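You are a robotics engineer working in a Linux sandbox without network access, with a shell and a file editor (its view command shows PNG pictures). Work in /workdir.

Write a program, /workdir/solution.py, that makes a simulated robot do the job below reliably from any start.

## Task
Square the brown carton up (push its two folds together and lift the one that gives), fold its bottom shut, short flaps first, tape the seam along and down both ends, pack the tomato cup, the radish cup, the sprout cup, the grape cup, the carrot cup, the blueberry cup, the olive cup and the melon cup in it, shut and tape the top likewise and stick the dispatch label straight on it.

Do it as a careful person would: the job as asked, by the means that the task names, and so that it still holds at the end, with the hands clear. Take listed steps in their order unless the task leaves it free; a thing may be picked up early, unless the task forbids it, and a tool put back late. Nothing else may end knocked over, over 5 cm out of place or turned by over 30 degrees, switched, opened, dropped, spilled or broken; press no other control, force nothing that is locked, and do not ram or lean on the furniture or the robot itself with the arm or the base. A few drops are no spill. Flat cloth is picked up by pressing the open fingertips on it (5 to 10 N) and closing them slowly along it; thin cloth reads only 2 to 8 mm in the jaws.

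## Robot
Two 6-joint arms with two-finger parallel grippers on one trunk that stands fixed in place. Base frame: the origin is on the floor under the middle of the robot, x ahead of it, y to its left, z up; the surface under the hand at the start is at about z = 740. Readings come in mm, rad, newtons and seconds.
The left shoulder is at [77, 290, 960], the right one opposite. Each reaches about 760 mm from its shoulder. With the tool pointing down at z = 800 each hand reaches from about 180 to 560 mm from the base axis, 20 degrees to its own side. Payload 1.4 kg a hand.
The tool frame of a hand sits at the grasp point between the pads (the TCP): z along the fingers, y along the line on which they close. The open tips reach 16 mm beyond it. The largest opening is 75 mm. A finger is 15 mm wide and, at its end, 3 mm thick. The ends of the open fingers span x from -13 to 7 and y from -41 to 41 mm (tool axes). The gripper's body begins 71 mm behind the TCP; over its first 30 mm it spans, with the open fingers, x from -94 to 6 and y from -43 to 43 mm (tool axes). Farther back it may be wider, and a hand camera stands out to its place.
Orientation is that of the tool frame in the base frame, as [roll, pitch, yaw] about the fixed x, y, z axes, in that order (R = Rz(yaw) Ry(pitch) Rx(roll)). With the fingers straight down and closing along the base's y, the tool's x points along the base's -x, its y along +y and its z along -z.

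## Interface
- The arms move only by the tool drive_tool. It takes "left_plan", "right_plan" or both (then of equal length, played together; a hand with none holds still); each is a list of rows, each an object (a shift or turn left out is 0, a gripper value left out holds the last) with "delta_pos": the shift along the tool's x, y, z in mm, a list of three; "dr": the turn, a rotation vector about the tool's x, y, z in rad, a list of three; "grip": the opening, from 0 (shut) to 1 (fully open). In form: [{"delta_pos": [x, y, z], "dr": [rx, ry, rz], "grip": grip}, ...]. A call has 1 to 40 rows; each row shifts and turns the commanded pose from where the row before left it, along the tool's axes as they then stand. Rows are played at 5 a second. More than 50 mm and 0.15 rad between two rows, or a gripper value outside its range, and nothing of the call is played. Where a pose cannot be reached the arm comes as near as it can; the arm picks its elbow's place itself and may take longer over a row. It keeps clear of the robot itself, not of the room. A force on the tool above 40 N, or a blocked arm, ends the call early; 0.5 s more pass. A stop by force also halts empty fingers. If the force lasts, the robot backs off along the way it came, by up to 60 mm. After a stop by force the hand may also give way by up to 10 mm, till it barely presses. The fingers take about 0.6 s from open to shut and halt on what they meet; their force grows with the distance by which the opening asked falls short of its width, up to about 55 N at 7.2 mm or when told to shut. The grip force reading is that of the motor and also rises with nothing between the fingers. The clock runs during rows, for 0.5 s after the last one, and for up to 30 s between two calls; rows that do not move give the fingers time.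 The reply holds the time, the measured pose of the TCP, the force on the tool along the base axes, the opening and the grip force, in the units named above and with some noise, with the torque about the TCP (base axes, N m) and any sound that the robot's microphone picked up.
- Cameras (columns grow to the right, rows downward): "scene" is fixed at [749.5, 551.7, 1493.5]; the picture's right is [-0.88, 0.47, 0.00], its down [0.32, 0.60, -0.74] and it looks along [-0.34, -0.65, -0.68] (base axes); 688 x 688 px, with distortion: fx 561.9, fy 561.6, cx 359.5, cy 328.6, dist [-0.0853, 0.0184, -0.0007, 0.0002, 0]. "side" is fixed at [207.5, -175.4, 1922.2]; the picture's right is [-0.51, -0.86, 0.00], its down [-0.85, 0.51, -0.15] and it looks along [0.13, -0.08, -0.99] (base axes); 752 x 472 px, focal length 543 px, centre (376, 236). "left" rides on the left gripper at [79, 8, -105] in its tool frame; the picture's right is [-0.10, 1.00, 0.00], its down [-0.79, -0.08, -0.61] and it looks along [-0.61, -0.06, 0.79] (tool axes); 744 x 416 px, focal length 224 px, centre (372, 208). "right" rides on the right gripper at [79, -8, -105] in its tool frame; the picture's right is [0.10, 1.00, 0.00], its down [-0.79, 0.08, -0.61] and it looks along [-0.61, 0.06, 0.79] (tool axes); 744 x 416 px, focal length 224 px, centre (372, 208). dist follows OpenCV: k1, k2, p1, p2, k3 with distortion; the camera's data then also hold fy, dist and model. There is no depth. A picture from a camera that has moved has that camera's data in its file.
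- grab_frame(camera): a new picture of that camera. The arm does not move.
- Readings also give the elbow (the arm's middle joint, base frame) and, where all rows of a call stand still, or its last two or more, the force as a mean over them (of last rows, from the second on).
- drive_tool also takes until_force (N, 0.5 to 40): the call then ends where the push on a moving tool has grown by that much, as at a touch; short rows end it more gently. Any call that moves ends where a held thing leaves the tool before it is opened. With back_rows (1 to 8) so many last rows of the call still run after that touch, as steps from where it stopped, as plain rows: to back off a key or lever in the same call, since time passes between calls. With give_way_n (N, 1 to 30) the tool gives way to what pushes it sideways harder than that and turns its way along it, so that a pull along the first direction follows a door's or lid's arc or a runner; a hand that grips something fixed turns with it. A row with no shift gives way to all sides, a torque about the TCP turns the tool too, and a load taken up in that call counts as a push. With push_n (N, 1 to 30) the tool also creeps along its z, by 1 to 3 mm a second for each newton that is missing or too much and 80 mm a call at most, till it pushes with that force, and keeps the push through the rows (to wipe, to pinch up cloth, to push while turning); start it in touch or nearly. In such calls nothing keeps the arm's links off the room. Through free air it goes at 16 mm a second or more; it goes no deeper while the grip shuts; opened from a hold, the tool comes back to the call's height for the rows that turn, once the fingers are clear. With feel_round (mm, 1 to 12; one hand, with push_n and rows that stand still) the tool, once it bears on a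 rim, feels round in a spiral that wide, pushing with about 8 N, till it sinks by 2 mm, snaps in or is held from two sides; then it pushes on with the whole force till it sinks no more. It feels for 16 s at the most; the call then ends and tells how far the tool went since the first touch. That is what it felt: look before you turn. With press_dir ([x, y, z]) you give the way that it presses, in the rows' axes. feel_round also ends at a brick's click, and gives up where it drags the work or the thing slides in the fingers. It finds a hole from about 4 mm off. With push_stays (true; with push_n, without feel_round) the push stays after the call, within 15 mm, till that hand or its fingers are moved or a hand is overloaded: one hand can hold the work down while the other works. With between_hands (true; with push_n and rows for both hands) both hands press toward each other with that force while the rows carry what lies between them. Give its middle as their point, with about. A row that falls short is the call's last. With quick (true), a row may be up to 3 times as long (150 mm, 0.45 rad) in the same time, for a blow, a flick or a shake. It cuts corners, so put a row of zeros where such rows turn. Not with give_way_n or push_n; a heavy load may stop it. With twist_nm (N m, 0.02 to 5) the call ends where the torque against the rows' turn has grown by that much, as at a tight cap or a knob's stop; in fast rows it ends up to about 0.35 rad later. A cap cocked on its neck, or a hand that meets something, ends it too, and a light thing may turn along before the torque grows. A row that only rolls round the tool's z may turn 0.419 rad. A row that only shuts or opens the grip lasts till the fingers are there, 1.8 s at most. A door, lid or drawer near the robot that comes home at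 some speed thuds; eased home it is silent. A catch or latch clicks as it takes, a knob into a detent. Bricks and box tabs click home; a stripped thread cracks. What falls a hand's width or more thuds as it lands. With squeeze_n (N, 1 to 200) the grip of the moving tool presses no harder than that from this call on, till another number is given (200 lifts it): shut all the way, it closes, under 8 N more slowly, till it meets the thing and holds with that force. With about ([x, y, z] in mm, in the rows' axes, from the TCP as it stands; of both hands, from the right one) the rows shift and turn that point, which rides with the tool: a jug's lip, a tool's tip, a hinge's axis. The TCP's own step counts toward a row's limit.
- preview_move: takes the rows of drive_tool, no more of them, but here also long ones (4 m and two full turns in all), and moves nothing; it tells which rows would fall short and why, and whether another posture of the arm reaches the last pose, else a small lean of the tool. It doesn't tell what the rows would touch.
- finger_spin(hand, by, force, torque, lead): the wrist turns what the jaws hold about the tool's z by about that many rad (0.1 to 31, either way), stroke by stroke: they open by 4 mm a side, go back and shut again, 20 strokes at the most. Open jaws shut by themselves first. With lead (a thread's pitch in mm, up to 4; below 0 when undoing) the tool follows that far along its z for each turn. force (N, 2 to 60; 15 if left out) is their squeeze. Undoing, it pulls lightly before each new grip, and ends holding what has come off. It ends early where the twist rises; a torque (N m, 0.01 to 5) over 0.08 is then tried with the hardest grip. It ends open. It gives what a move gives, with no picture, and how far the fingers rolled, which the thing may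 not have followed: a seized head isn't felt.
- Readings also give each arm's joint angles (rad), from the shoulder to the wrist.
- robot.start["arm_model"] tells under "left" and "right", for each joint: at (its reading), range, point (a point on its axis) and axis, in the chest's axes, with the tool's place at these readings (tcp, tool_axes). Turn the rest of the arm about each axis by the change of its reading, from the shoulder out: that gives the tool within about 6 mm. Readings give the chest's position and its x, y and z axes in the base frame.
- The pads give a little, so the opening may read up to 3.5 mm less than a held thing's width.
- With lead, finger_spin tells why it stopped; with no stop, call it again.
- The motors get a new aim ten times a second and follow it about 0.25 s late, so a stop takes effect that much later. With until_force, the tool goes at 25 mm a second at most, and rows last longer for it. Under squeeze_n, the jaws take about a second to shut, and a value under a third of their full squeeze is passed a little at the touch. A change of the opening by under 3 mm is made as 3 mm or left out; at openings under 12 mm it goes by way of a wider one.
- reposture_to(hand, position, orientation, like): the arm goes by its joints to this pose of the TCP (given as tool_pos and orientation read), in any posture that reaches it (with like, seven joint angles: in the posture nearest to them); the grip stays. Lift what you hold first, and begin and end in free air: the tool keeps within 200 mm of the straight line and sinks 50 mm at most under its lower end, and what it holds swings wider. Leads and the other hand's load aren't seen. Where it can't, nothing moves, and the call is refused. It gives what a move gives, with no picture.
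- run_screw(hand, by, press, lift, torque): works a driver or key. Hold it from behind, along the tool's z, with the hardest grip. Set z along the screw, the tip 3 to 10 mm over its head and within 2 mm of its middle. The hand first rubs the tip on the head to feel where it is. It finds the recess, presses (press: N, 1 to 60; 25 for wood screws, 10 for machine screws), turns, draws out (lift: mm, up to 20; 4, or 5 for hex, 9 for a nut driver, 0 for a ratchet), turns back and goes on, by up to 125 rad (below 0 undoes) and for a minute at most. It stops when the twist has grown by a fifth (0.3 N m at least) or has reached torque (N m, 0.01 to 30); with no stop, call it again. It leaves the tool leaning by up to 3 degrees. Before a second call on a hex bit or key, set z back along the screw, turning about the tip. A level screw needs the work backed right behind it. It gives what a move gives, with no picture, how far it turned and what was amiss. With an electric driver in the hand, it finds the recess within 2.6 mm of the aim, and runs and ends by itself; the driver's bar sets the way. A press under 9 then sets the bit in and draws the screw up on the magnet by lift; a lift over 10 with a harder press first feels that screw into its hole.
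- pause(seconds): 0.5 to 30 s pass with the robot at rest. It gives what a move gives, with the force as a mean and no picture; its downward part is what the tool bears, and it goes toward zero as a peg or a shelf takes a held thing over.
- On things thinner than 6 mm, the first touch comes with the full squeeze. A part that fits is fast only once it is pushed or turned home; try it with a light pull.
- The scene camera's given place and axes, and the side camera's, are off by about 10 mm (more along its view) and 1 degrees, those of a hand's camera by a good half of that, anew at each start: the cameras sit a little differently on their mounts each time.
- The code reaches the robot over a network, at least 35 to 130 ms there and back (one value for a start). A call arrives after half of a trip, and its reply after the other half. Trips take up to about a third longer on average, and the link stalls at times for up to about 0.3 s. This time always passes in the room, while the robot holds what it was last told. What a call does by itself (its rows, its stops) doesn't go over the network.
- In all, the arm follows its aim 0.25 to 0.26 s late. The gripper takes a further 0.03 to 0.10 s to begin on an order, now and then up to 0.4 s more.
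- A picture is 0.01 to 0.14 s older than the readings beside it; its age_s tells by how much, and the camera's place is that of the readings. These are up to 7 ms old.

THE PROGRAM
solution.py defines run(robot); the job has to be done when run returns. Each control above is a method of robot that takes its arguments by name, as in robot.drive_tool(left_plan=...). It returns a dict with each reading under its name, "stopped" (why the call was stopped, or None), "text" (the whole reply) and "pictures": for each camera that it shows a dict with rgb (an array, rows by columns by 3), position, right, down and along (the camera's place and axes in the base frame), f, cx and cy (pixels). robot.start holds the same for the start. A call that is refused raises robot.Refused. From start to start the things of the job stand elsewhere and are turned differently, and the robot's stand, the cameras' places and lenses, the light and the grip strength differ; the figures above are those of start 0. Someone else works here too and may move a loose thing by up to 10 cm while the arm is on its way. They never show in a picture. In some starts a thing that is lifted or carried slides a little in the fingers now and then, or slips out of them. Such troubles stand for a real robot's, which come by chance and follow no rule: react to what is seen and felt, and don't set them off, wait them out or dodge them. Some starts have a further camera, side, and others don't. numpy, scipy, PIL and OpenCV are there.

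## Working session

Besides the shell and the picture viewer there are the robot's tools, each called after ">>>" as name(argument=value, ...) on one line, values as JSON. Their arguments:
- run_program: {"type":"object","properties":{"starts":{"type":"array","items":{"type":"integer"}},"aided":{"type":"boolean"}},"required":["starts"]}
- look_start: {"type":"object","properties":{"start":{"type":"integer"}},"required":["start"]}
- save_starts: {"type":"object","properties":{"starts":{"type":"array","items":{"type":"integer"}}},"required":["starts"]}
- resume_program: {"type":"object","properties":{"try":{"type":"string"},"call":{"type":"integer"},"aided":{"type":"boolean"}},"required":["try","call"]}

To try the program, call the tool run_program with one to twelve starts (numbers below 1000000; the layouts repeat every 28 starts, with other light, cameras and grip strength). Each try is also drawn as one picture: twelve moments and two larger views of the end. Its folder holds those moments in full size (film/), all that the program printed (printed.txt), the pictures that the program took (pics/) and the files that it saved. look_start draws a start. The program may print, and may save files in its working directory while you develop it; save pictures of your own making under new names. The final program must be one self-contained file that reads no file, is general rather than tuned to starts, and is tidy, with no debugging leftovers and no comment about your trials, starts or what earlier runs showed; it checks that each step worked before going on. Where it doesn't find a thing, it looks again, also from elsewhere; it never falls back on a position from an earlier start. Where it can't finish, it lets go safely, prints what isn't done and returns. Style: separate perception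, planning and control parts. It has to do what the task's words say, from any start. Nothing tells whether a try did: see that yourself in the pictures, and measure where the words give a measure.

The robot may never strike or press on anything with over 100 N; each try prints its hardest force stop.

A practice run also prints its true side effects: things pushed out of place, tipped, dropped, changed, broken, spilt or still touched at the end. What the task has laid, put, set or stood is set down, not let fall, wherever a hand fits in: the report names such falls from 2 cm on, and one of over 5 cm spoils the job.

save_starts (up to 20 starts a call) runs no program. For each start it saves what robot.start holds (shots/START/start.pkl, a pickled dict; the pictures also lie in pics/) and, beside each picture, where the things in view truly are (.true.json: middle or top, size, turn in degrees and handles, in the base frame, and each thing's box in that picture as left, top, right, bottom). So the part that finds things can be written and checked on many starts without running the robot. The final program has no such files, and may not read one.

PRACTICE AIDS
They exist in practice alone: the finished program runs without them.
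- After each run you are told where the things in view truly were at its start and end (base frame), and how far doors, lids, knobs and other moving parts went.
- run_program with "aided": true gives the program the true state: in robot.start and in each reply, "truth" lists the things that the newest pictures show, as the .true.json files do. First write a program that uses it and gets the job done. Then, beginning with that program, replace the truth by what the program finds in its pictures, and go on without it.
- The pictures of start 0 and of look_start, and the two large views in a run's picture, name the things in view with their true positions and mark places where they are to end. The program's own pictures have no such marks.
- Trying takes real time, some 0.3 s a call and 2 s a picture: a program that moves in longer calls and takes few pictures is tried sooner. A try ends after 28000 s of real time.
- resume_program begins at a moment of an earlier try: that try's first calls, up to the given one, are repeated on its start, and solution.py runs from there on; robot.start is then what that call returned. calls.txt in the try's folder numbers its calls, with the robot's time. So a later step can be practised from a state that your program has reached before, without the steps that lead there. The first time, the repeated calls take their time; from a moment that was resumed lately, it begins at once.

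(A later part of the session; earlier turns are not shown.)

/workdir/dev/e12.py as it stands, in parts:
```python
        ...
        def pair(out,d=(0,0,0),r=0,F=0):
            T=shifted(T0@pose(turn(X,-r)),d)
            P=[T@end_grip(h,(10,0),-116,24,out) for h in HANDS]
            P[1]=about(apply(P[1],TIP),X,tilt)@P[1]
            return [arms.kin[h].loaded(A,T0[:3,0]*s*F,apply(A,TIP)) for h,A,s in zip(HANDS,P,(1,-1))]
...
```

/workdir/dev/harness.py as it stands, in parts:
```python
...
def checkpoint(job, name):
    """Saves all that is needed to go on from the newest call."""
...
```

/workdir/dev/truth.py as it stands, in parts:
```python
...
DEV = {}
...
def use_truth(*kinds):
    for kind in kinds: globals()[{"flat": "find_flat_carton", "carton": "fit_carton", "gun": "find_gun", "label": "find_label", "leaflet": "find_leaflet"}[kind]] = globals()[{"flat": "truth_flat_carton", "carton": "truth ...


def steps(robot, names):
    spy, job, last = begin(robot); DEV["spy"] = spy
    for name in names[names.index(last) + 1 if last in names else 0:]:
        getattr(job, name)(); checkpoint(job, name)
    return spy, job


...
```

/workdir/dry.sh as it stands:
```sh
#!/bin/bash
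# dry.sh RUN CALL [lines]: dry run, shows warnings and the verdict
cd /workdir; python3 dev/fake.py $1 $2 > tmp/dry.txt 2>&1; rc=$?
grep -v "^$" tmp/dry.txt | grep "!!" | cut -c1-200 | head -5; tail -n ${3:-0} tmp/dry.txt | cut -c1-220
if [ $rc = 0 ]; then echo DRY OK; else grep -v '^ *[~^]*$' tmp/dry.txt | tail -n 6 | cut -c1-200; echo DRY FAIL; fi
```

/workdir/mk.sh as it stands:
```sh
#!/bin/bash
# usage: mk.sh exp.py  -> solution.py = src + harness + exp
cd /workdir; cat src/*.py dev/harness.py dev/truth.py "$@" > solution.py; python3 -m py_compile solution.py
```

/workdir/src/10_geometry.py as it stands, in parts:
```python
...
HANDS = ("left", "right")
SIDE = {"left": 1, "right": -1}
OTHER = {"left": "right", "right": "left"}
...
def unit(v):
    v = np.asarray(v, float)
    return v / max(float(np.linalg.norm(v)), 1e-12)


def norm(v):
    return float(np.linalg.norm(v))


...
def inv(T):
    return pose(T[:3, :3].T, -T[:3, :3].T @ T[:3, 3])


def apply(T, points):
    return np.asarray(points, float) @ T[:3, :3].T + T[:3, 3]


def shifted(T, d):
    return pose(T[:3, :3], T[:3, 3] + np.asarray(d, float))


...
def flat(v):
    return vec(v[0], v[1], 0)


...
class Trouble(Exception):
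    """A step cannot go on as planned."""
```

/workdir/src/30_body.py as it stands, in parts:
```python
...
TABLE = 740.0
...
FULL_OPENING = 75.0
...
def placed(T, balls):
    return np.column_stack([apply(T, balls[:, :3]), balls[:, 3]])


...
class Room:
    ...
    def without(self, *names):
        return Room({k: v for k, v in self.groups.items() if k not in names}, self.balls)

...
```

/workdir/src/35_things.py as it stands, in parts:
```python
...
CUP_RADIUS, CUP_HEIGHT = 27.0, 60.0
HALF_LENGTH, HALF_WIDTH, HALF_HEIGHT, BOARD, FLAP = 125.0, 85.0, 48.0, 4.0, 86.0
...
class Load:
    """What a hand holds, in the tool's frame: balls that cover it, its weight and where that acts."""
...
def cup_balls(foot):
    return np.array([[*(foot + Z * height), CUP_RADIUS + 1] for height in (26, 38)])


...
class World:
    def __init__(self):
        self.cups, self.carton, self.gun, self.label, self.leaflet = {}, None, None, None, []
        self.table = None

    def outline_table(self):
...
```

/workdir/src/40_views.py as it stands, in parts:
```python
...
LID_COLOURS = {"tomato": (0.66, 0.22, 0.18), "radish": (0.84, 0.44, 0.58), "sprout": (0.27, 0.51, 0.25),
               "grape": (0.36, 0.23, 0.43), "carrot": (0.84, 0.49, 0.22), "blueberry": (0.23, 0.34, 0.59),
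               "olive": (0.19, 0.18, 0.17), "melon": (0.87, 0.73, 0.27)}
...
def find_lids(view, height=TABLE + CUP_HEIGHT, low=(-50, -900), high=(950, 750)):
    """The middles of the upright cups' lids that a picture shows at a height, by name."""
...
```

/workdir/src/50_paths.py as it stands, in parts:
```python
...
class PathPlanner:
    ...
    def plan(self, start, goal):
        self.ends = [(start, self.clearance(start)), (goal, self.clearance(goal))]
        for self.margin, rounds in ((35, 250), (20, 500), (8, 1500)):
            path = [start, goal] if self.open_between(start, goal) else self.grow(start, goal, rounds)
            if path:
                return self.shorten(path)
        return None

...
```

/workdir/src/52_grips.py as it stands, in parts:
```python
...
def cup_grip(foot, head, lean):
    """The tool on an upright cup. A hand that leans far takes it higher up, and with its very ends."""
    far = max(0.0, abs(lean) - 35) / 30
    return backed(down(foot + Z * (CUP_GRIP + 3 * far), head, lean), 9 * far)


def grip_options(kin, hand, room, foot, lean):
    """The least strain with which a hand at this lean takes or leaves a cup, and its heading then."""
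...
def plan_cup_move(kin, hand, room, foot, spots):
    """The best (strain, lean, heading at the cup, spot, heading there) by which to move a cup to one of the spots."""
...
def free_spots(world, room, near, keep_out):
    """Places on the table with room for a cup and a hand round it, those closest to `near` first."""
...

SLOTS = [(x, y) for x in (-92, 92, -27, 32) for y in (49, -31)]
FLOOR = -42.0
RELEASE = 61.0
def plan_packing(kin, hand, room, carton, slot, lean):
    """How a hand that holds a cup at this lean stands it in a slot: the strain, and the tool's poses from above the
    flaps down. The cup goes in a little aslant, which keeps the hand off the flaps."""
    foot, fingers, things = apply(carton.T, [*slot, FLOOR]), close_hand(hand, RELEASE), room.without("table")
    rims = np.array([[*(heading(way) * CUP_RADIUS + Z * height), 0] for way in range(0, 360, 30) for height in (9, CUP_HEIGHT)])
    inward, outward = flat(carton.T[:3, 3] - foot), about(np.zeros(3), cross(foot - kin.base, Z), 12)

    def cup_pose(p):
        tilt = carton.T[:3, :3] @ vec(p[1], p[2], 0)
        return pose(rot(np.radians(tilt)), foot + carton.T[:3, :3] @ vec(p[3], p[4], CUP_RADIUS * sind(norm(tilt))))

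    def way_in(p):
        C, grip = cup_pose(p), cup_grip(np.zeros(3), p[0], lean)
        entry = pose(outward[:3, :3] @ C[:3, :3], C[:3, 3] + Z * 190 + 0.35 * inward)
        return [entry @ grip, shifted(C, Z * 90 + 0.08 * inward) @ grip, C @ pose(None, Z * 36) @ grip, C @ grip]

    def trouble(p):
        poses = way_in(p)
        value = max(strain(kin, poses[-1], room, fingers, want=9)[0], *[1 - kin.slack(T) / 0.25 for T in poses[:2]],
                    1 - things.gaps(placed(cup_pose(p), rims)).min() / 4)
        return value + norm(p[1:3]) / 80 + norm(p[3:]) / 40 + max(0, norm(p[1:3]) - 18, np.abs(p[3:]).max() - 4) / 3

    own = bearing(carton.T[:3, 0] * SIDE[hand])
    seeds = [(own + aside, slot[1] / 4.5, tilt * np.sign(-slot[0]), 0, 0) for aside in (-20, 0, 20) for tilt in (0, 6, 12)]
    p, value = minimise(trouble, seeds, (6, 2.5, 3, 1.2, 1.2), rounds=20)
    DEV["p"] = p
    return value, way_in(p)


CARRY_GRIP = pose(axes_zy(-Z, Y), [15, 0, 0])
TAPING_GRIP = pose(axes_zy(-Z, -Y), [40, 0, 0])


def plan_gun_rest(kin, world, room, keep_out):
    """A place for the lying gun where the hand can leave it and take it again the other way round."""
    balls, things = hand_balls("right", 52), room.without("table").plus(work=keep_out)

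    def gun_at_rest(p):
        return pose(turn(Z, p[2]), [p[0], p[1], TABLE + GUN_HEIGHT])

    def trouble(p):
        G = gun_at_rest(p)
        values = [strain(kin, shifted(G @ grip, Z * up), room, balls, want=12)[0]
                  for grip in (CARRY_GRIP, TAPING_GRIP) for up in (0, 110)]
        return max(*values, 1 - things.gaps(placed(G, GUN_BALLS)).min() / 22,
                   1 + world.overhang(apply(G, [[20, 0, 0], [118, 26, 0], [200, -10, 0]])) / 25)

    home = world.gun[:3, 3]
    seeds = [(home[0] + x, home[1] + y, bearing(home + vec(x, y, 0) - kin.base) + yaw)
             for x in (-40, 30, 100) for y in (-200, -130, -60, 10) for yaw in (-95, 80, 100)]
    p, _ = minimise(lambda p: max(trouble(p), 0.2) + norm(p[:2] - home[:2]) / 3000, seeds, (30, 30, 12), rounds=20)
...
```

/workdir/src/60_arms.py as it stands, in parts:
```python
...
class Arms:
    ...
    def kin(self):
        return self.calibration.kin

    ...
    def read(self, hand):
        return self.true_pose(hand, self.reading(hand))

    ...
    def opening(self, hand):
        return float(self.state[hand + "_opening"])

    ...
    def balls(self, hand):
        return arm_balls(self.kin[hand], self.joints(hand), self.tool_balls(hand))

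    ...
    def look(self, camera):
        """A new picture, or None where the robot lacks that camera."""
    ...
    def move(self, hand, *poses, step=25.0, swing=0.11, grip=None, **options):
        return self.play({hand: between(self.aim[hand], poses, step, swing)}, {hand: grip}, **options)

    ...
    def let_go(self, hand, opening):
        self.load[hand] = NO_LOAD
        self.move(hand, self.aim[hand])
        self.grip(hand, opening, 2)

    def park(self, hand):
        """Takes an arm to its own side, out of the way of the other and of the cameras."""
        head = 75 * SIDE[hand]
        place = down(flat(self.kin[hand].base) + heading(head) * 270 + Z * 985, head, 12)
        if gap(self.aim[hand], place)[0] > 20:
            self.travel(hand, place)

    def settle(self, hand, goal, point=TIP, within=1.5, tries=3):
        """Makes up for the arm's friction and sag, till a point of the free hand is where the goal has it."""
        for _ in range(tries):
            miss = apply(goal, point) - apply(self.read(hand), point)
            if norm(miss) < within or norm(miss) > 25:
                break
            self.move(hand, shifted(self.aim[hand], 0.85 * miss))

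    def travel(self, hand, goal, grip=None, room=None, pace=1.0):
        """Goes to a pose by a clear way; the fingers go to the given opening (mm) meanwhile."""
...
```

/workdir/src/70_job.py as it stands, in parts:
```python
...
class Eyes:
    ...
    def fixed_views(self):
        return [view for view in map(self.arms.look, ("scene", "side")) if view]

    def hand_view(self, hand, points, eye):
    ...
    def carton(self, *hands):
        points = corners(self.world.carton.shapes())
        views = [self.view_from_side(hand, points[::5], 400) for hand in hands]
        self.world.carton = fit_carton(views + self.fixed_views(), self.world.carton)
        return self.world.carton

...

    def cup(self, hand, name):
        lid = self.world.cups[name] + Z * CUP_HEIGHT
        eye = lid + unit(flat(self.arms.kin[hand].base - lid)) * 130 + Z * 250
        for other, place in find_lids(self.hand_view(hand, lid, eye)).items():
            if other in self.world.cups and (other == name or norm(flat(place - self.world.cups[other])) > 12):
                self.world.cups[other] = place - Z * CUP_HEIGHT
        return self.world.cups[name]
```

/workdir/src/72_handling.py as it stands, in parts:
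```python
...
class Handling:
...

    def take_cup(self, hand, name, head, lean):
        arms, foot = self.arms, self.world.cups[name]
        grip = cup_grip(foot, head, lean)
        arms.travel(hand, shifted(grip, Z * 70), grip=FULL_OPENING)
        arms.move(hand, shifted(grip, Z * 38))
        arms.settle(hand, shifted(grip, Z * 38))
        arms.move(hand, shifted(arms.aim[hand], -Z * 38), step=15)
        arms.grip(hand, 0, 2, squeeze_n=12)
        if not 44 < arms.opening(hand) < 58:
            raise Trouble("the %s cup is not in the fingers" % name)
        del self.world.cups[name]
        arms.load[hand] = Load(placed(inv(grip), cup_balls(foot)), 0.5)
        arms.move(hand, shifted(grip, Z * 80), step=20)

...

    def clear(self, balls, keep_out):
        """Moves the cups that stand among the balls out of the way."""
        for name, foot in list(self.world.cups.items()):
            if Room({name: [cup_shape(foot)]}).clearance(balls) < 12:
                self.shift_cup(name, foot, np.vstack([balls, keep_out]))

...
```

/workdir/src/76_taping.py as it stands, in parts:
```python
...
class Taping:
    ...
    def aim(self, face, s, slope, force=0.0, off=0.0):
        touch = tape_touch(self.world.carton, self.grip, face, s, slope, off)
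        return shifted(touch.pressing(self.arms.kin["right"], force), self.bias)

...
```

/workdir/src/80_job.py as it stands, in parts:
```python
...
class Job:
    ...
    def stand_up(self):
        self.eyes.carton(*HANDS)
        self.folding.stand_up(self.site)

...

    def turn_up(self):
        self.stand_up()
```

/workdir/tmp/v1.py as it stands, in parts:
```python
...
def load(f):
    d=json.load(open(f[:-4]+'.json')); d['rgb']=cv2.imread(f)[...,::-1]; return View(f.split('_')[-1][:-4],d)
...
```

```bash
cd /workdir && python - <<'E'
p='src/52_grips.py'; s=open(p).read()
s=s.replace('''SLOTS = [(x, y) for x in (-92, 92, -27, 32) for y in (49, -31)]
''','''SLOTS = [[[(x, 49), (x, -31)] for x in stage] for stage in ((-92, 92), (-27,), (32,))]
''').replace('''    DEV["p"] = p
    return value, way_in(p)
''','''    return value, way_in(p)


def open_slots(filled):
    """The slots that may be filled next: the ends before the middle, and the far one of a pair before the near one."""
    for stage in SLOTS:
        slots = [next(slot for slot in pair if slot not in filled) for pair in stage if pair[1] not in filled]
        if slots:
            return slots
    return []


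def plan_cup_into(kin, hand, room, carton, foot, slots):
    """The best (strain, lean, heading at the cup, slot, tool poses there) by which to pack a cup."""
    plans = []
    for lean in (-27, -18, 0, 10, 22, 32, 42, 52):
        value, head = grip_options(kin, hand, room, foot, lean)
        for slot in slots if value < 1 else []:
            ahead = slot[0] * SIDE[hand]
            if (lean > 15 and ahead > 0) or (lean < -15 and ahead < -60) or (-20 < lean < 25 and abs(ahead) < 60):
                there, way = plan_packing(kin, hand, room, carton, slot, lean)
                plans.append((max(value, there) + 0.1 * min(value, there), lean, head, slot, way))
    return min(plans, key=lambda plan: plan[0], default=(9.0,))
''')
open(p,'w').write(s)

p='src/72_handling.py'; s=open(p).read()
a=s.index("    def take_cup("); b=s.index("    def clear(")
s=s[:a]+'''    def hand_for(self, name):
        hand = "left" if self.world.cups[name][1] > -130 else "right"
        self.arms.park(OTHER[hand])
        return hand

    def take_cup(self, hand, name, head, lean):
        """False if the cup is no longer where it was seen, or has not come with the hand."""
        arms, foot = self.arms, self.world.cups[name]
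        grip = cup_grip(foot, head, lean)
        arms.travel(hand, shifted(grip, Z * 70), grip=FULL_OPENING)
        arms.move(hand, shifted(grip, Z * 38))
        arms.settle(hand, shifted(grip, Z * 38))
        self.eyes.note_cups(arms.look(hand))
        if norm(self.world.cups[name] - foot) > 5:
            arms.move(hand, shifted(grip, Z * 70))
            return False
        arms.move(hand, shifted(arms.aim[hand], -Z * 38), step=15)
        arms.grip(hand, 0, 2, squeeze_n=12)
        if not 44 < arms.opening(hand) < 58:
            arms.grip(hand, FULL_OPENING, 2)
            arms.move(hand, shifted(grip, Z * 70))
            return False
        del self.world.cups[name]
        arms.load[hand] = Load(placed(inv(grip), cup_balls(foot)), 0.5)
        arms.move(hand, shifted(grip, Z * 80), step=20)
        return True

    def leave_cup(self, hand, name, foot, head, lean):
        arms, grip = self.arms, cup_grip(foot, head, lean)
        arms.travel(hand, shifted(grip, Z * 80))
        arms.move(hand, shifted(grip, Z * 15), shifted(grip, -Z), step=15)
        arms.let_go(hand, FULL_OPENING)
        self.world.cups[name] = foot
        arms.move(hand, shifted(grip, Z * 70), step=20)

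    def shift_cup(self, name, near, keep_out):
        """Stands a cup on a free spot of the table, close to `near` and clear of the given balls."""
        arms, world, hand = self.arms, self.world, self.hand_for(name)
        for _ in range(4):
            foot = self.eyes.cup(hand, name)
            room = arms.room(hand).without(name)
            value, *plan = plan_cup_move(arms.kin[hand], hand, room, foot, free_spots(world, room, near, keep_out))
            if value > 1.3:
                break
            lean, head, spot, last = plan
            if self.take_cup(hand, name, head, lean):
                return self.leave_cup(hand, name, spot, last, lean)
        raise Trouble("there is no way to move the %s cup" % name)

    def lower_into_carton(self, hand, name, slot, way):
        arms = self.arms
        arms.travel(hand, way[0])
        arms.move(hand, way[1], step=15)
        arms.settle(hand, way[1], np.zeros(3), within=1.0)
        bias = arms.aim[hand][:3, 3] - way[1][:3, 3]
        arms.move(hand, shifted(way[2], bias), shifted(way[3], bias), step=10)
        arms.let_go(hand, RELEASE)
        self.world.cups[name] = apply(self.world.carton.T, [*slot, FLOOR])
        arms.move(hand, shifted(way[2], bias), shifted(way[1], bias), way[0], step=15)

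    def pack(self, name, slots):
        """Stands a cup in one of the slots, if need be by way of a handier spot on the table. Gives that slot."""
        arms, world, relays = self.arms, self.world, 0
        for _ in range(6):
            hand = self.hand_for(name)
            foot = self.eyes.cup(hand, name)
            value, *plan = plan_cup_into(arms.kin[hand], hand, arms.room(hand).without(name), world.carton, foot, slots)
            print("  pack", name, round(value, 2), plan[:3])
            if value < (0.75, 0.95, 1.2)[relays]:
                lean, head, slot, way = plan
                if self.take_cup(hand, name, head, lean):
                    self.lower_into_carton(hand, name, slot, way)
                    return slot
            elif relays < 2:
                self.shift_cup(name, flat(arms.kin[hand].base) + X * (340 - 40 * relays) + Z * TABLE, np.zeros((0, 4)))
                relays += 1
        raise Trouble("there is no way to pack the %s cup" % name)

'''+s[b:]
open(p,'w').write(s)

p='src/70_job.py'; s=open(p).read()
a=s.index("    def cup(self")
s=s[:a]+'''    def note_cups(self, view, *names):
        """Takes from a picture the places of the named cups on the table, and of others that have been moved."""
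        cups, found = self.world.cups, find_lids(view)
        for name, lid in found.items():
            if name in cups and name not in self.world.packed and (name in names or norm(flat(lid - cups[name])) > 5):
                cups[name] = lid - Z * CUP_HEIGHT
        return found

    def cup(self, hand, name):
        lid = self.world.cups[name] + Z * CUP_HEIGHT
        eye = lid + unit(flat(self.arms.kin[hand].base - lid)) * 130 + Z * 250
        self.note_cups(self.hand_view(hand, lid, eye), name)
        return self.world.cups[name]

    def contents(self, hand):
        """Looks into the carton from above. Gives the names of the cups that stand in it."""
        world, floor = self.world, apply(self.world.carton.T, Z * FLOOR)
        view = self.hand_view(hand, apply(world.carton.T, [[x, y, 60] for x in (-110, 110) for y in (-70, 70)]), floor + Z * 400)
        world.carton = fit_carton([view] + self.fixed_views(), world.carton)
        inside = []
        for name, lid in find_lids(view, floor[2] + CUP_HEIGHT).items():
            if (np.abs(apply(inv(world.carton.T), lid))[:2] < [HALF_LENGTH, HALF_WIDTH]).all():
                world.cups[name] = lid - Z * CUP_HEIGHT
                inside.append(name)
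        return inside
'''
open(p,'w').write(s)
p='src/35_things.py'; s=open(p).read()
s=s.replace("        self.table = None\n","        self.table, self.packed = None, {}\n")
open(p,'w').write(s)
p='src/80_job.py'; s=open(p).read()
s=s.replace('''    def turn_up(self):
        self.stand_up()
''','''    def turn_up(self):
        self.eyes.carton(*HANDS)
        self.folding.stand_up(shifted(self.site, Y * 55 - X * 10))

    def pack(self):
        world = self.world
        for hand in HANDS:
            self.arms.park(hand)
        self.eyes.contents("left")
        for name in LID_COLOURS:
            if name not in world.packed:
                world.packed[name] = self.handling.pack(name, open_slots(world.packed.values()))
                self.arms.park("right")
                inside = self.eyes.contents("left")
                print("  ", len(inside), name in inside, apply(inv(world.carton.T), world.cups[name]).round())
                checkpoint(self, "turn_up")
''')
open(p,'w').write(s)
E
cat > dev/x4.py <<'E'

def run(robot):
    use_truth("flat", "carton", "gun", "label", "leaflet")
    spy, job = steps(robot, ["lay_down", "turn_up", "pack"])
E
./mk.sh dev/x4.py && ./dry.sh 81 295 40 | grep -v "^=="
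```

```text
  pack tomato 0.16 [52, 25.826834347557675, (92, 49)]
   0 False [ 92.  49. -42.]
  pack radish 0.23 [52, -66.12833238637408, (-92, 49)]
   0 False [-92.  49. -42.]
  pack sprout 0.18 [52, -13.074628340812831, (92, -31)]
   0 False [ 92. -31. -42.]
  pack grape 1.34 [-18, -89.97709314284444, (-92, -31)]
  pack grape 1.34 [-18, -44.9703601895986, (-92, -31)]
  pack grape 1.34 [-18, 0.031990534060089004, (-92, -31)]
  pack grape 1.34 [-18, 0.031990534060089004, (-92, -31)]
  pack grape 1.34 [-18, 0.031990534060089004, (-92, -31)]
  pack grape 1.34 [-18, 0.031990534060089004, (-92, -31)]
Traceback (most recent call last):
  File "/workdir/dev/fake.py", line 43, in <module>
    G['run'](robot)
    ~~~~~~~~^^^^^^^
  File "solution.py", line 2239, in run
    spy, job = steps(robot, ["lay_down", "turn_up", "pack"])
               ~~~~~^^^^^^^^^^^^^^^^^^^^^^^^^^^^^^^^^^^^^^^^
  File "solution.py", line 2202, in steps
    getattr(job, name)(); checkpoint(job, name)
    ~~~~~~~~~~~~~~~~~~^^
  File "solution.py", line 1983, in pack
    world.packed[name] = self.handling.pack(name, open_slots(world.packed.values()))
                         ~~~~~~~~~~~~~~~~~~^^^^^^^^^^^^^^^^^^^^^^^^^^^^^^^^^^^^^^^^^
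  File "solution.py", line 1666, in pack
    raise Trouble("there is no way to pack the %s cup" % name)
sol.Trouble: there is no way to pack the grape cup
    getattr(job, name)(); checkpoint(job, name)
  File "solution.py", line 1983, in pack
    world.packed[name] = self.handling.pack(name, open_slots(world.packed.values()))
  File "solution.py", line 1666, in pack
    raise Trouble("there is no way to pack the %s cup" % name)
sol.Trouble: there is no way to pack the grape cup
DRY FAIL
```

```bash
cd /workdir && python - <<'E'
p='src/52_grips.py'; s=open(p).read()
s=s.replace('''SLOTS = [[[(x, 49), (x, -31)] for x in stage] for stage in ((-92, 92), (-27,), (32,))]
''','''SLOTS = [(x, y) for x in (-92, 92, -27, 32) for y in (49, -31)]
''')
a=s.index("def open_slots("); b=s.index("CARRY_GRIP = ")
s=s[:a]+'''def plan_cup_into(kin, hand, room, carton, foot, slot):
    """The best (strain, lean, heading at the cup, tool poses in the carton) by which to pack a cup."""
    ahead, plans = slot[0] * SIDE[hand], []
    for lean in (-35, -27, -18) if ahead < -60 else (-12, 0, 10) if ahead < 0 else (18, 30, 42) if ahead < 60 else (32, 42, 52):
        value, head = grip_options(kin, hand, room, foot, lean)
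        if value < 1:
            there, way = plan_packing(kin, hand, room, carton, slot, lean)
            plans.append((max(value, there) + 0.1 * min(value, there), lean, head, way))
    return min(plans, key=lambda plan: plan[0], default=(9.0,))


'''+s[b:]
open(p,'w').write(s)
p='src/72_handling.py'; s=open(p).read()
s=s.replace("def pack(self, name, slots):","def pack(self, name, slot):").replace("in one of the slots, if need be by way of a handier spot on the table. Gives that slot.","in a slot of the carton, if need be by way of a handier spot on the table.")
s=s.replace("foot, slots)","foot, slot)").replace("plan[:3])","plan[:2])").replace("lean, head, slot, way = plan","lean, head, way = plan").replace('''                    self.lower_into_carton(hand, name, slot, way)
                    return slot
''','''                    return self.lower_into_carton(hand, name, slot, way)
''').replace('''        self.world.cups[name] = apply(self.world.carton.T, [*slot, FLOOR])
''','''        self.world.cups[name] = apply(self.world.carton.T, [*slot, FLOOR])
        self.world.packed.append(name)
''')
open(p,'w').write(s)
p='src/35_things.py'; s=open(p).read()
s=s.replace("self.table, self.packed = None, {}","self.table, self.packed = None, []")
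open(p,'w').write(s)
p='src/80_job.py'; s=open(p).read()
s=s.replace("for name in LID_COLOURS:","for name, slot in zip(LID_COLOURS, SLOTS):").replace("world.packed[name] = self.handling.pack(name, open_slots(world.packed.values()))","self.handling.pack(name, slot)")
open(p,'w').write(s)
E
./mk.sh dev/x4.py && ./dry.sh 81 295 60 | grep -v "^== turn"
```

```text
  pack tomato 0.38 [-35, -64.17316565244232]
   0 False [-92.  49. -42.]
  pack radish 0.39 [52, -66.12833238637408]
   0 False [-92. -31. -42.]
  pack sprout 0.15 [52, -13.074628340812831]
   0 False [ 92.  49. -42.]
  pack grape 0.38 [52, 0.022906857155565095]
   0 False [ 92. -31. -42.]
  pack carrot 9.0 []
  pack carrot 0.27 [0, 0.02963981040139775]
   0 False [-27.  49. -42.]
  pack blueberry 0.57 [10, 9.276413536965293]
   0 False [-27. -31. -42.]
  pack olive 0.19 [30, -9.233518455281176]
   0 False [ 32.  49. -42.]
  pack melon 9.0 []
  pack melon 0.51 [18, 0.02761090962624934]
   0 False [ 32. -31. -42.]
== pack done: call 496, t 880
DRY OK
```

```bash
cd /workdir && sed -i 's/plans.append((max(value, there) + 0.1 \* min(value, there), lean, head, way))/plans.append((max(value, there) + 0.1 * min(value, there) + max(0, abs(lean) - 30) \/ 150, lean, head, way))/' src/52_grips.py && ./mk.sh dev/x4.py && ./dry.sh 81 295 2
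```

```text
== turn_up done: call 496, t 880
== pack done: call 496, t 880
DRY OK
```

>>> resume_program(try="081_start11", call=295, aided=true)

```text
start 11: the program crashed; ended at 999 s after 257 calls; force stops 0; side effects: none; picture: runs/083_start11/film.png
truly, at the start (base frame, mm): brown carton middle [435.0, 65.0, 742.0], turned -90.0 degrees; tomato cup middle [408.0, 251.0, 770.0], turned 72.0 degrees; brown carton inside top [393.0, 65.0, 828.0], turned -90.0 degrees; radish cup middle [323.0, -532.0, 770.0], turned 174.0 degrees; sprout cup middle [404.0, 373.0, 770.0], turned 97.0 degrees; grape cup middle [504.0, 273.0, 770.0], turned 157.0 degrees; carrot cup middle [660.0, 352.0, 770.0], turned 110.0 degrees; blueberry cup middle [569.0, 384.0, 770.0], turned 164.0 degrees; olive cup middle [620.0, 210.0, 770.0], turned -94.0 degrees; melon cup middle [778.0, 278.0, 770.0], turned -145.0 degrees; dispatch label middle [510.0, -475.0, 815.0], turned -90.0 degrees; brown carton back bottom flap middle [344.0, -105.0, 752.0], turned to 0.0 degrees (shut 90.0, open 0.0); brown carton front bottom flap middle [344.0, 65.0, 742.0], turned to 0.0 degrees (shut 90.0, open 0.0); brown carton left bottom flap middle [348.0, 105.0, 749.0], turned to 0.0 degrees (shut 90.0, open 0.0); brown carton back wall middle [435.0, -105.0, 752.0], turned to 178.0 degrees (shut 90.0, open 0.0); brown carton left wall middle [435.0, 105.0, 749.0], turned to 2.0 degrees (shut 90.0, open 0.0)
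truly, at the end (base frame, mm): brown carton middle [476.0, -14.0, 790.0], turned -89.0 degrees; tomato cup middle [433.0, 85.0, 777.0], turned 21.0 degrees; radish cup middle [271.0, -565.0, 764.0], turned 136.0 degrees; sprout cup middle [432.0, -111.0, 777.0], turned 18.0 degrees; grape cup middle [360.0, -98.0, 777.0], turned 69.0 degrees; carrot cup middle [429.0, 15.0, 779.0], turned -9.0 degrees; blueberry cup middle [356.0, 13.0, 776.0], turned 76.0 degrees; olive cup middle [435.0, -44.0, 801.0], turned -162.0 degrees; melon cup middle [371.0, 302.0, 770.0], turned -169.0 degrees; dispatch label middle [510.0, -475.0, 815.0], turned -90.0 degrees; brown carton left top flap middle [387.0, 118.0, 877.0], turned to -3.7 degrees (shut 90.0, open 0.0); brown carton left wall middle [387.0, 115.0, 790.0], turned to 92.1 degrees (shut 90.0, open 0.0); brown carton left bottom flap middle [386.0, 72.0, 746.0], turned to 89.9 degrees (shut 90.0, open 0.0); brown carton back top flap middle [303.0, -10.0, 881.0], turned to 1.1 degrees (shut 90.0, open 0.0); brown carton front top flap middle [475.0, -14.0, 881.0], turned to 1.2 degrees (shut 90.0, open 0.0); brown carton back wall middle [303.0, -10.0, 790.0], turned to 87.9 degrees (shut 90.0, open 0.0)
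truly, parts that move: brown carton back bottom flap turns from 90 (shut) to 0 (open) degrees: 0 at the start, 0 to 90.2 on the way, 90.1 at the end; brown carton front bottom flap turns from 90 (shut) to 0 (open) degrees: 0 at the start, 0 to 90.3 on the way, 90.2 at the end; brown carton left bottom flap turns from 90 (shut) to 0 (open) degrees: 0 at the start, 0 to 93.6 on the way, 89.9 at the end; brown carton back wall turns from 90 (shut) to 0 (open) degrees: 178 at the start, 87.9 to 178 on the way, 87.9 at the end; brown carton left wall turns from 90 (shut) to 0 (open) degrees: 2 at the start, 2 to 92.1 on the way, 92.1 at the end; brown carton right wall turns from 90 (shut) to 0 (open) degrees: 92.1 at the start, 92.1 to 92.1 on the way, 92.1 at the end; brown carton right bottom flap turns from 90 (shut) to 0 (open) degrees: 91.2 at the start, 89.9 to 91.2 on the way, 89.9 at the end; brown carton left top flap turns from 90 (shut) to 0 (open) degrees: 0.9 at the start, -3.7 to 0.9 on the way, -3.7 at the end
93]
343 666.8 take_cup:1603    R[ 321 -526  872] e[-1 -2  0] a1 F[0 0 0] o36.2 stopped in row 4 (right hand): the held thing left the tool; the commanded pose 
   carton at [391. -23. 790.] yaw -89 pitch -0 roll -0 skew 88 up [1, 0, 1, 1] low [97, 93, 90, 90]
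   0 False [-92. -31. -42.]
== turn_up done: call 355, t 698
  pack sprout 0.28 [42, 12.014681366395623]
   carton at [391. -23. 790.] yaw -89 pitch -0 roll -0 skew 88 up [1, 0, 1, 1] low [97, 93, 90, 90]
   1 True [ 87.  40. -42.]
== turn_up done: call 376, t 734
  pack grape 1.04 [32, 0.0434458978869467]
  pack grape 1.04 [32, -0.17325873473656894]
  pack grape 1.04 [32, 0.03597608387145944]
   carton at [391. -23. 790.] yaw -89 pitch -0 roll -0 skew 88 up [1, 0, 1, 1] low [97, 93, 90, 90]
   1 False [ 92. -31. -42.]
== turn_up done: call 431, t 810
  pack carrot 9.0 []
  pack carrot 0.26 [0, 0.13324970288481067]
   carton at [391. -23. 790.] yaw -89 pitch -0 roll -0 skew 88 up [1, 0, 1, 1] low [97, 93, 90, 90]
   1 False [-27.  49. -42.]
== turn_up done: call 468, t 866
  pack blueberry 0.6 [10, 9.320322766576687]
   carton at [391. -23. 790.] yaw -89 pitch -0 roll -0 skew 88 up [1, 0, 1, 1] low [97, 93, 90, 90]
   2 True [-19. -32. -42.]
== turn_up done: call 490, t 903
  pack olive 0.66 [30, -9.284612299939134]
   carton at [389. -12. 790.] yaw -89 pitch 0 roll -0 skew 88 up [-4, 0, 1, 1] low [97, 93, 90, 90]
   2 False [ 43.  50. -42.]
== turn_up done: call 510, t 936
  pack melon 9.0 []
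  pack melon 1.35 [30, -0.23672983717425536]
  pack melon 1.35 [30, 0.031990534060089004]
  pack melon 1.35 [30, 0.031990534060089004]
  pack melon 1.35 [30, 0.031990534060089004]
  pack melon 1.35 [30, 0.031990534060089004]
Traceback (most recent call last):
  File "solution.py", line 2228, in run
    spy, job = steps(robot, ["lay_down", "turn_up", "pack"])
               ~~~~~^^^^^^^^^^^^^^^^^^^^^^^^^^^^^^^^^^^^^^^^
  File "solution.py", line 2191, in steps
    getattr(job, name)(); checkpoint(job, name)
    ~~~~~~~~~~~~~~~~~~^^
  File "solution.py", line 1972, in pack
    self.handling.pack(name, slot)
    ~~~~~~~~~~~~~~~~~~^^^^^^^^^^^^
  File "solution.py", line 1655, in pack
    raise Trouble("there is no way to pack the %s cup" % name)
<run_path>.Trouble: there is no way to pack the melon cup
```

```bash
cd /workdir && head -12 runs/083_start11/printed.txt | cut -c1-420; grep -v look runs/083_start11/trace.txt | sed -n '/^33[5-9]/,/^35[0-2]/p' | cut -c1-140 | head -14; ls runs/083_start11/pics | grep left.png | tr '\n' ' '
```

```text
   carton at [441. -77. 828.] yaw -90 pitch 90 roll -0 skew 88 up [1, 0, 0, 1] low [97, 93, 90, 90]
== turn_up done: call 309, t 600
   carton at [391. -23. 790.] yaw -89 pitch -0 roll -0 skew 88 up [1, 0, 1, 1] low [97, 93, 90, 90]
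  pack tomato 0.44 [-27, -64.28270998150046]
   carton at [391. -23. 790.] yaw -89 pitch -0 roll -0 skew 88 up [1, 0, 1, 1] low [97, 93, 90, 90]
   0 False [-92.  49. -42.]
== turn_up done: call 334, t 646
  pack radish 0.53 [52, -65.86693232867793]
343 666.8 take_cup:1603    R[ 321 -526  872] e[-1 -2  0] a1 F[0 0 0] o36.2 stopped in row 4 (right hand): the held thing left the tool; the commanded pose 
   carton at [391. -23. 790.] yaw -89 pitch -0 roll -0 skew 88 up [1, 0, 1, 1] low [97, 93, 90, 90]
   0 False [-92. -31. -42.]
== turn_up done: call 355, t 698
335 654.1 park:1426        L[130 563 983] e[ 0  3 -2] a1 F[1 3 1] o60.7 
336 655.9 hand_view:1488   R[ 280 -527  965] e[-3 -1 -1] a0 F[-3  3 -2] o0.0 
338 658.9 take_cup:1588    R[ 322 -526  860] e[ 0 -1 -1] a1 F[ 2 -2 -2] o75.1 
339 659.9 take_cup:1589    R[ 321 -526  830] e[-1 -1  0] a0 F[0 0 4] o75.1 
341 661.3 take_cup:1595    R[ 322 -527  791] e[ 0 -2 -1] a0 F[-2  0  3] o75.1 
342 664.5 take_cup:1596    R[ 321 -526  791] e[-1 -2 -1] a0 F[0 0 1] o53.3 
343 666.8 take_cup:1603    R[ 321 -526  872] e[-1 -2  0] a1 F[0 0 0] o36.2 stopped in row 4 (right hand): the held thing left the tool; the 
344 673.0 lower_into_car:1630 R[372  26 994] e[2 2 2] a1 F[ 0  0 -1] o0.4 
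345 675.1 lower_into_car:1631 R[366  60 897] e[-2  2  5] a1 F[-5 -4  1] o0.4 
346 675.9 lower_into_car:1632 R[367  58 894] e[-2  2  5] a1 F[0 0 2] o0.4 
347 678.5 lower_into_car:1634 R[366  64 803] e[-2  1  5] a1 F[ 0 -1  3] o0.4 
348 679.3 let_go:1418      R[365  64 802] e[-2  1  3] a1 F[-3 -2  2] o0.4 
349 680.7 let_go:1419      R[366  63 801] e[-1  0  2] a0 F[-1 -2  1] o61.4 
350 684.3 lower_into_car:1638 R[370  24 992] e[ 0 -1  0] a0 F[4 3 0] o61.4 
344_left.png 360_left.png 364_left.png 368_left.png 380_left.png 402_left.png 406_left.png 410_left.png 423_left.png 427_left.png 429_left.png 434_left.png 444_left.png 446_left.png 451_left.png 462_left.png 466_left.png 479_left.png 483_left.png 485_left.png 489_left.png 499_left.png 503_left.png 517_left.png 521_left.png 526_left.png 539_left.png 543_left.png 547_left.png 559_left.png 564_left.png 566_left.png 570_left.png 580_left.png 582_left.png 587_left.png 598_left.png 600_left.png 602_left.png 604_left.png 
```

```bash
cd /workdir && python - <<'E'
import cv2,glob,numpy as np
d='runs/083_start11/pics/'
print([f[-13:] for f in sorted(glob.glob(d+'*right.png'))])
r=sorted(glob.glob(d+'*right.png'))[-1]
fs=[r]+[d+f'{n}_left.png' for n in (368,406,410,489,526,543)]
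ims=[cv2.imread(f)[0:300,160:585] for f in fs]
s=cv2.imread(sorted(glob.glob(d+'*scene.png'))[-1]); ims.append(cv2.resize(s[170:320,440:652],(425,300),interpolation=cv2.INTER_CUBIC)); ims.append(cv2.resize(s[290:440,330:542],(425,300),interpolation=cv2.INTER_CUBIC))
cv2.imwrite('tmp/m.png',np.vstack([np.hstack(ims[k:k+3]) for k in (0,3,6)]))
E
```

```text
['346_right.png', '385_right.png', '388_right.png']
```

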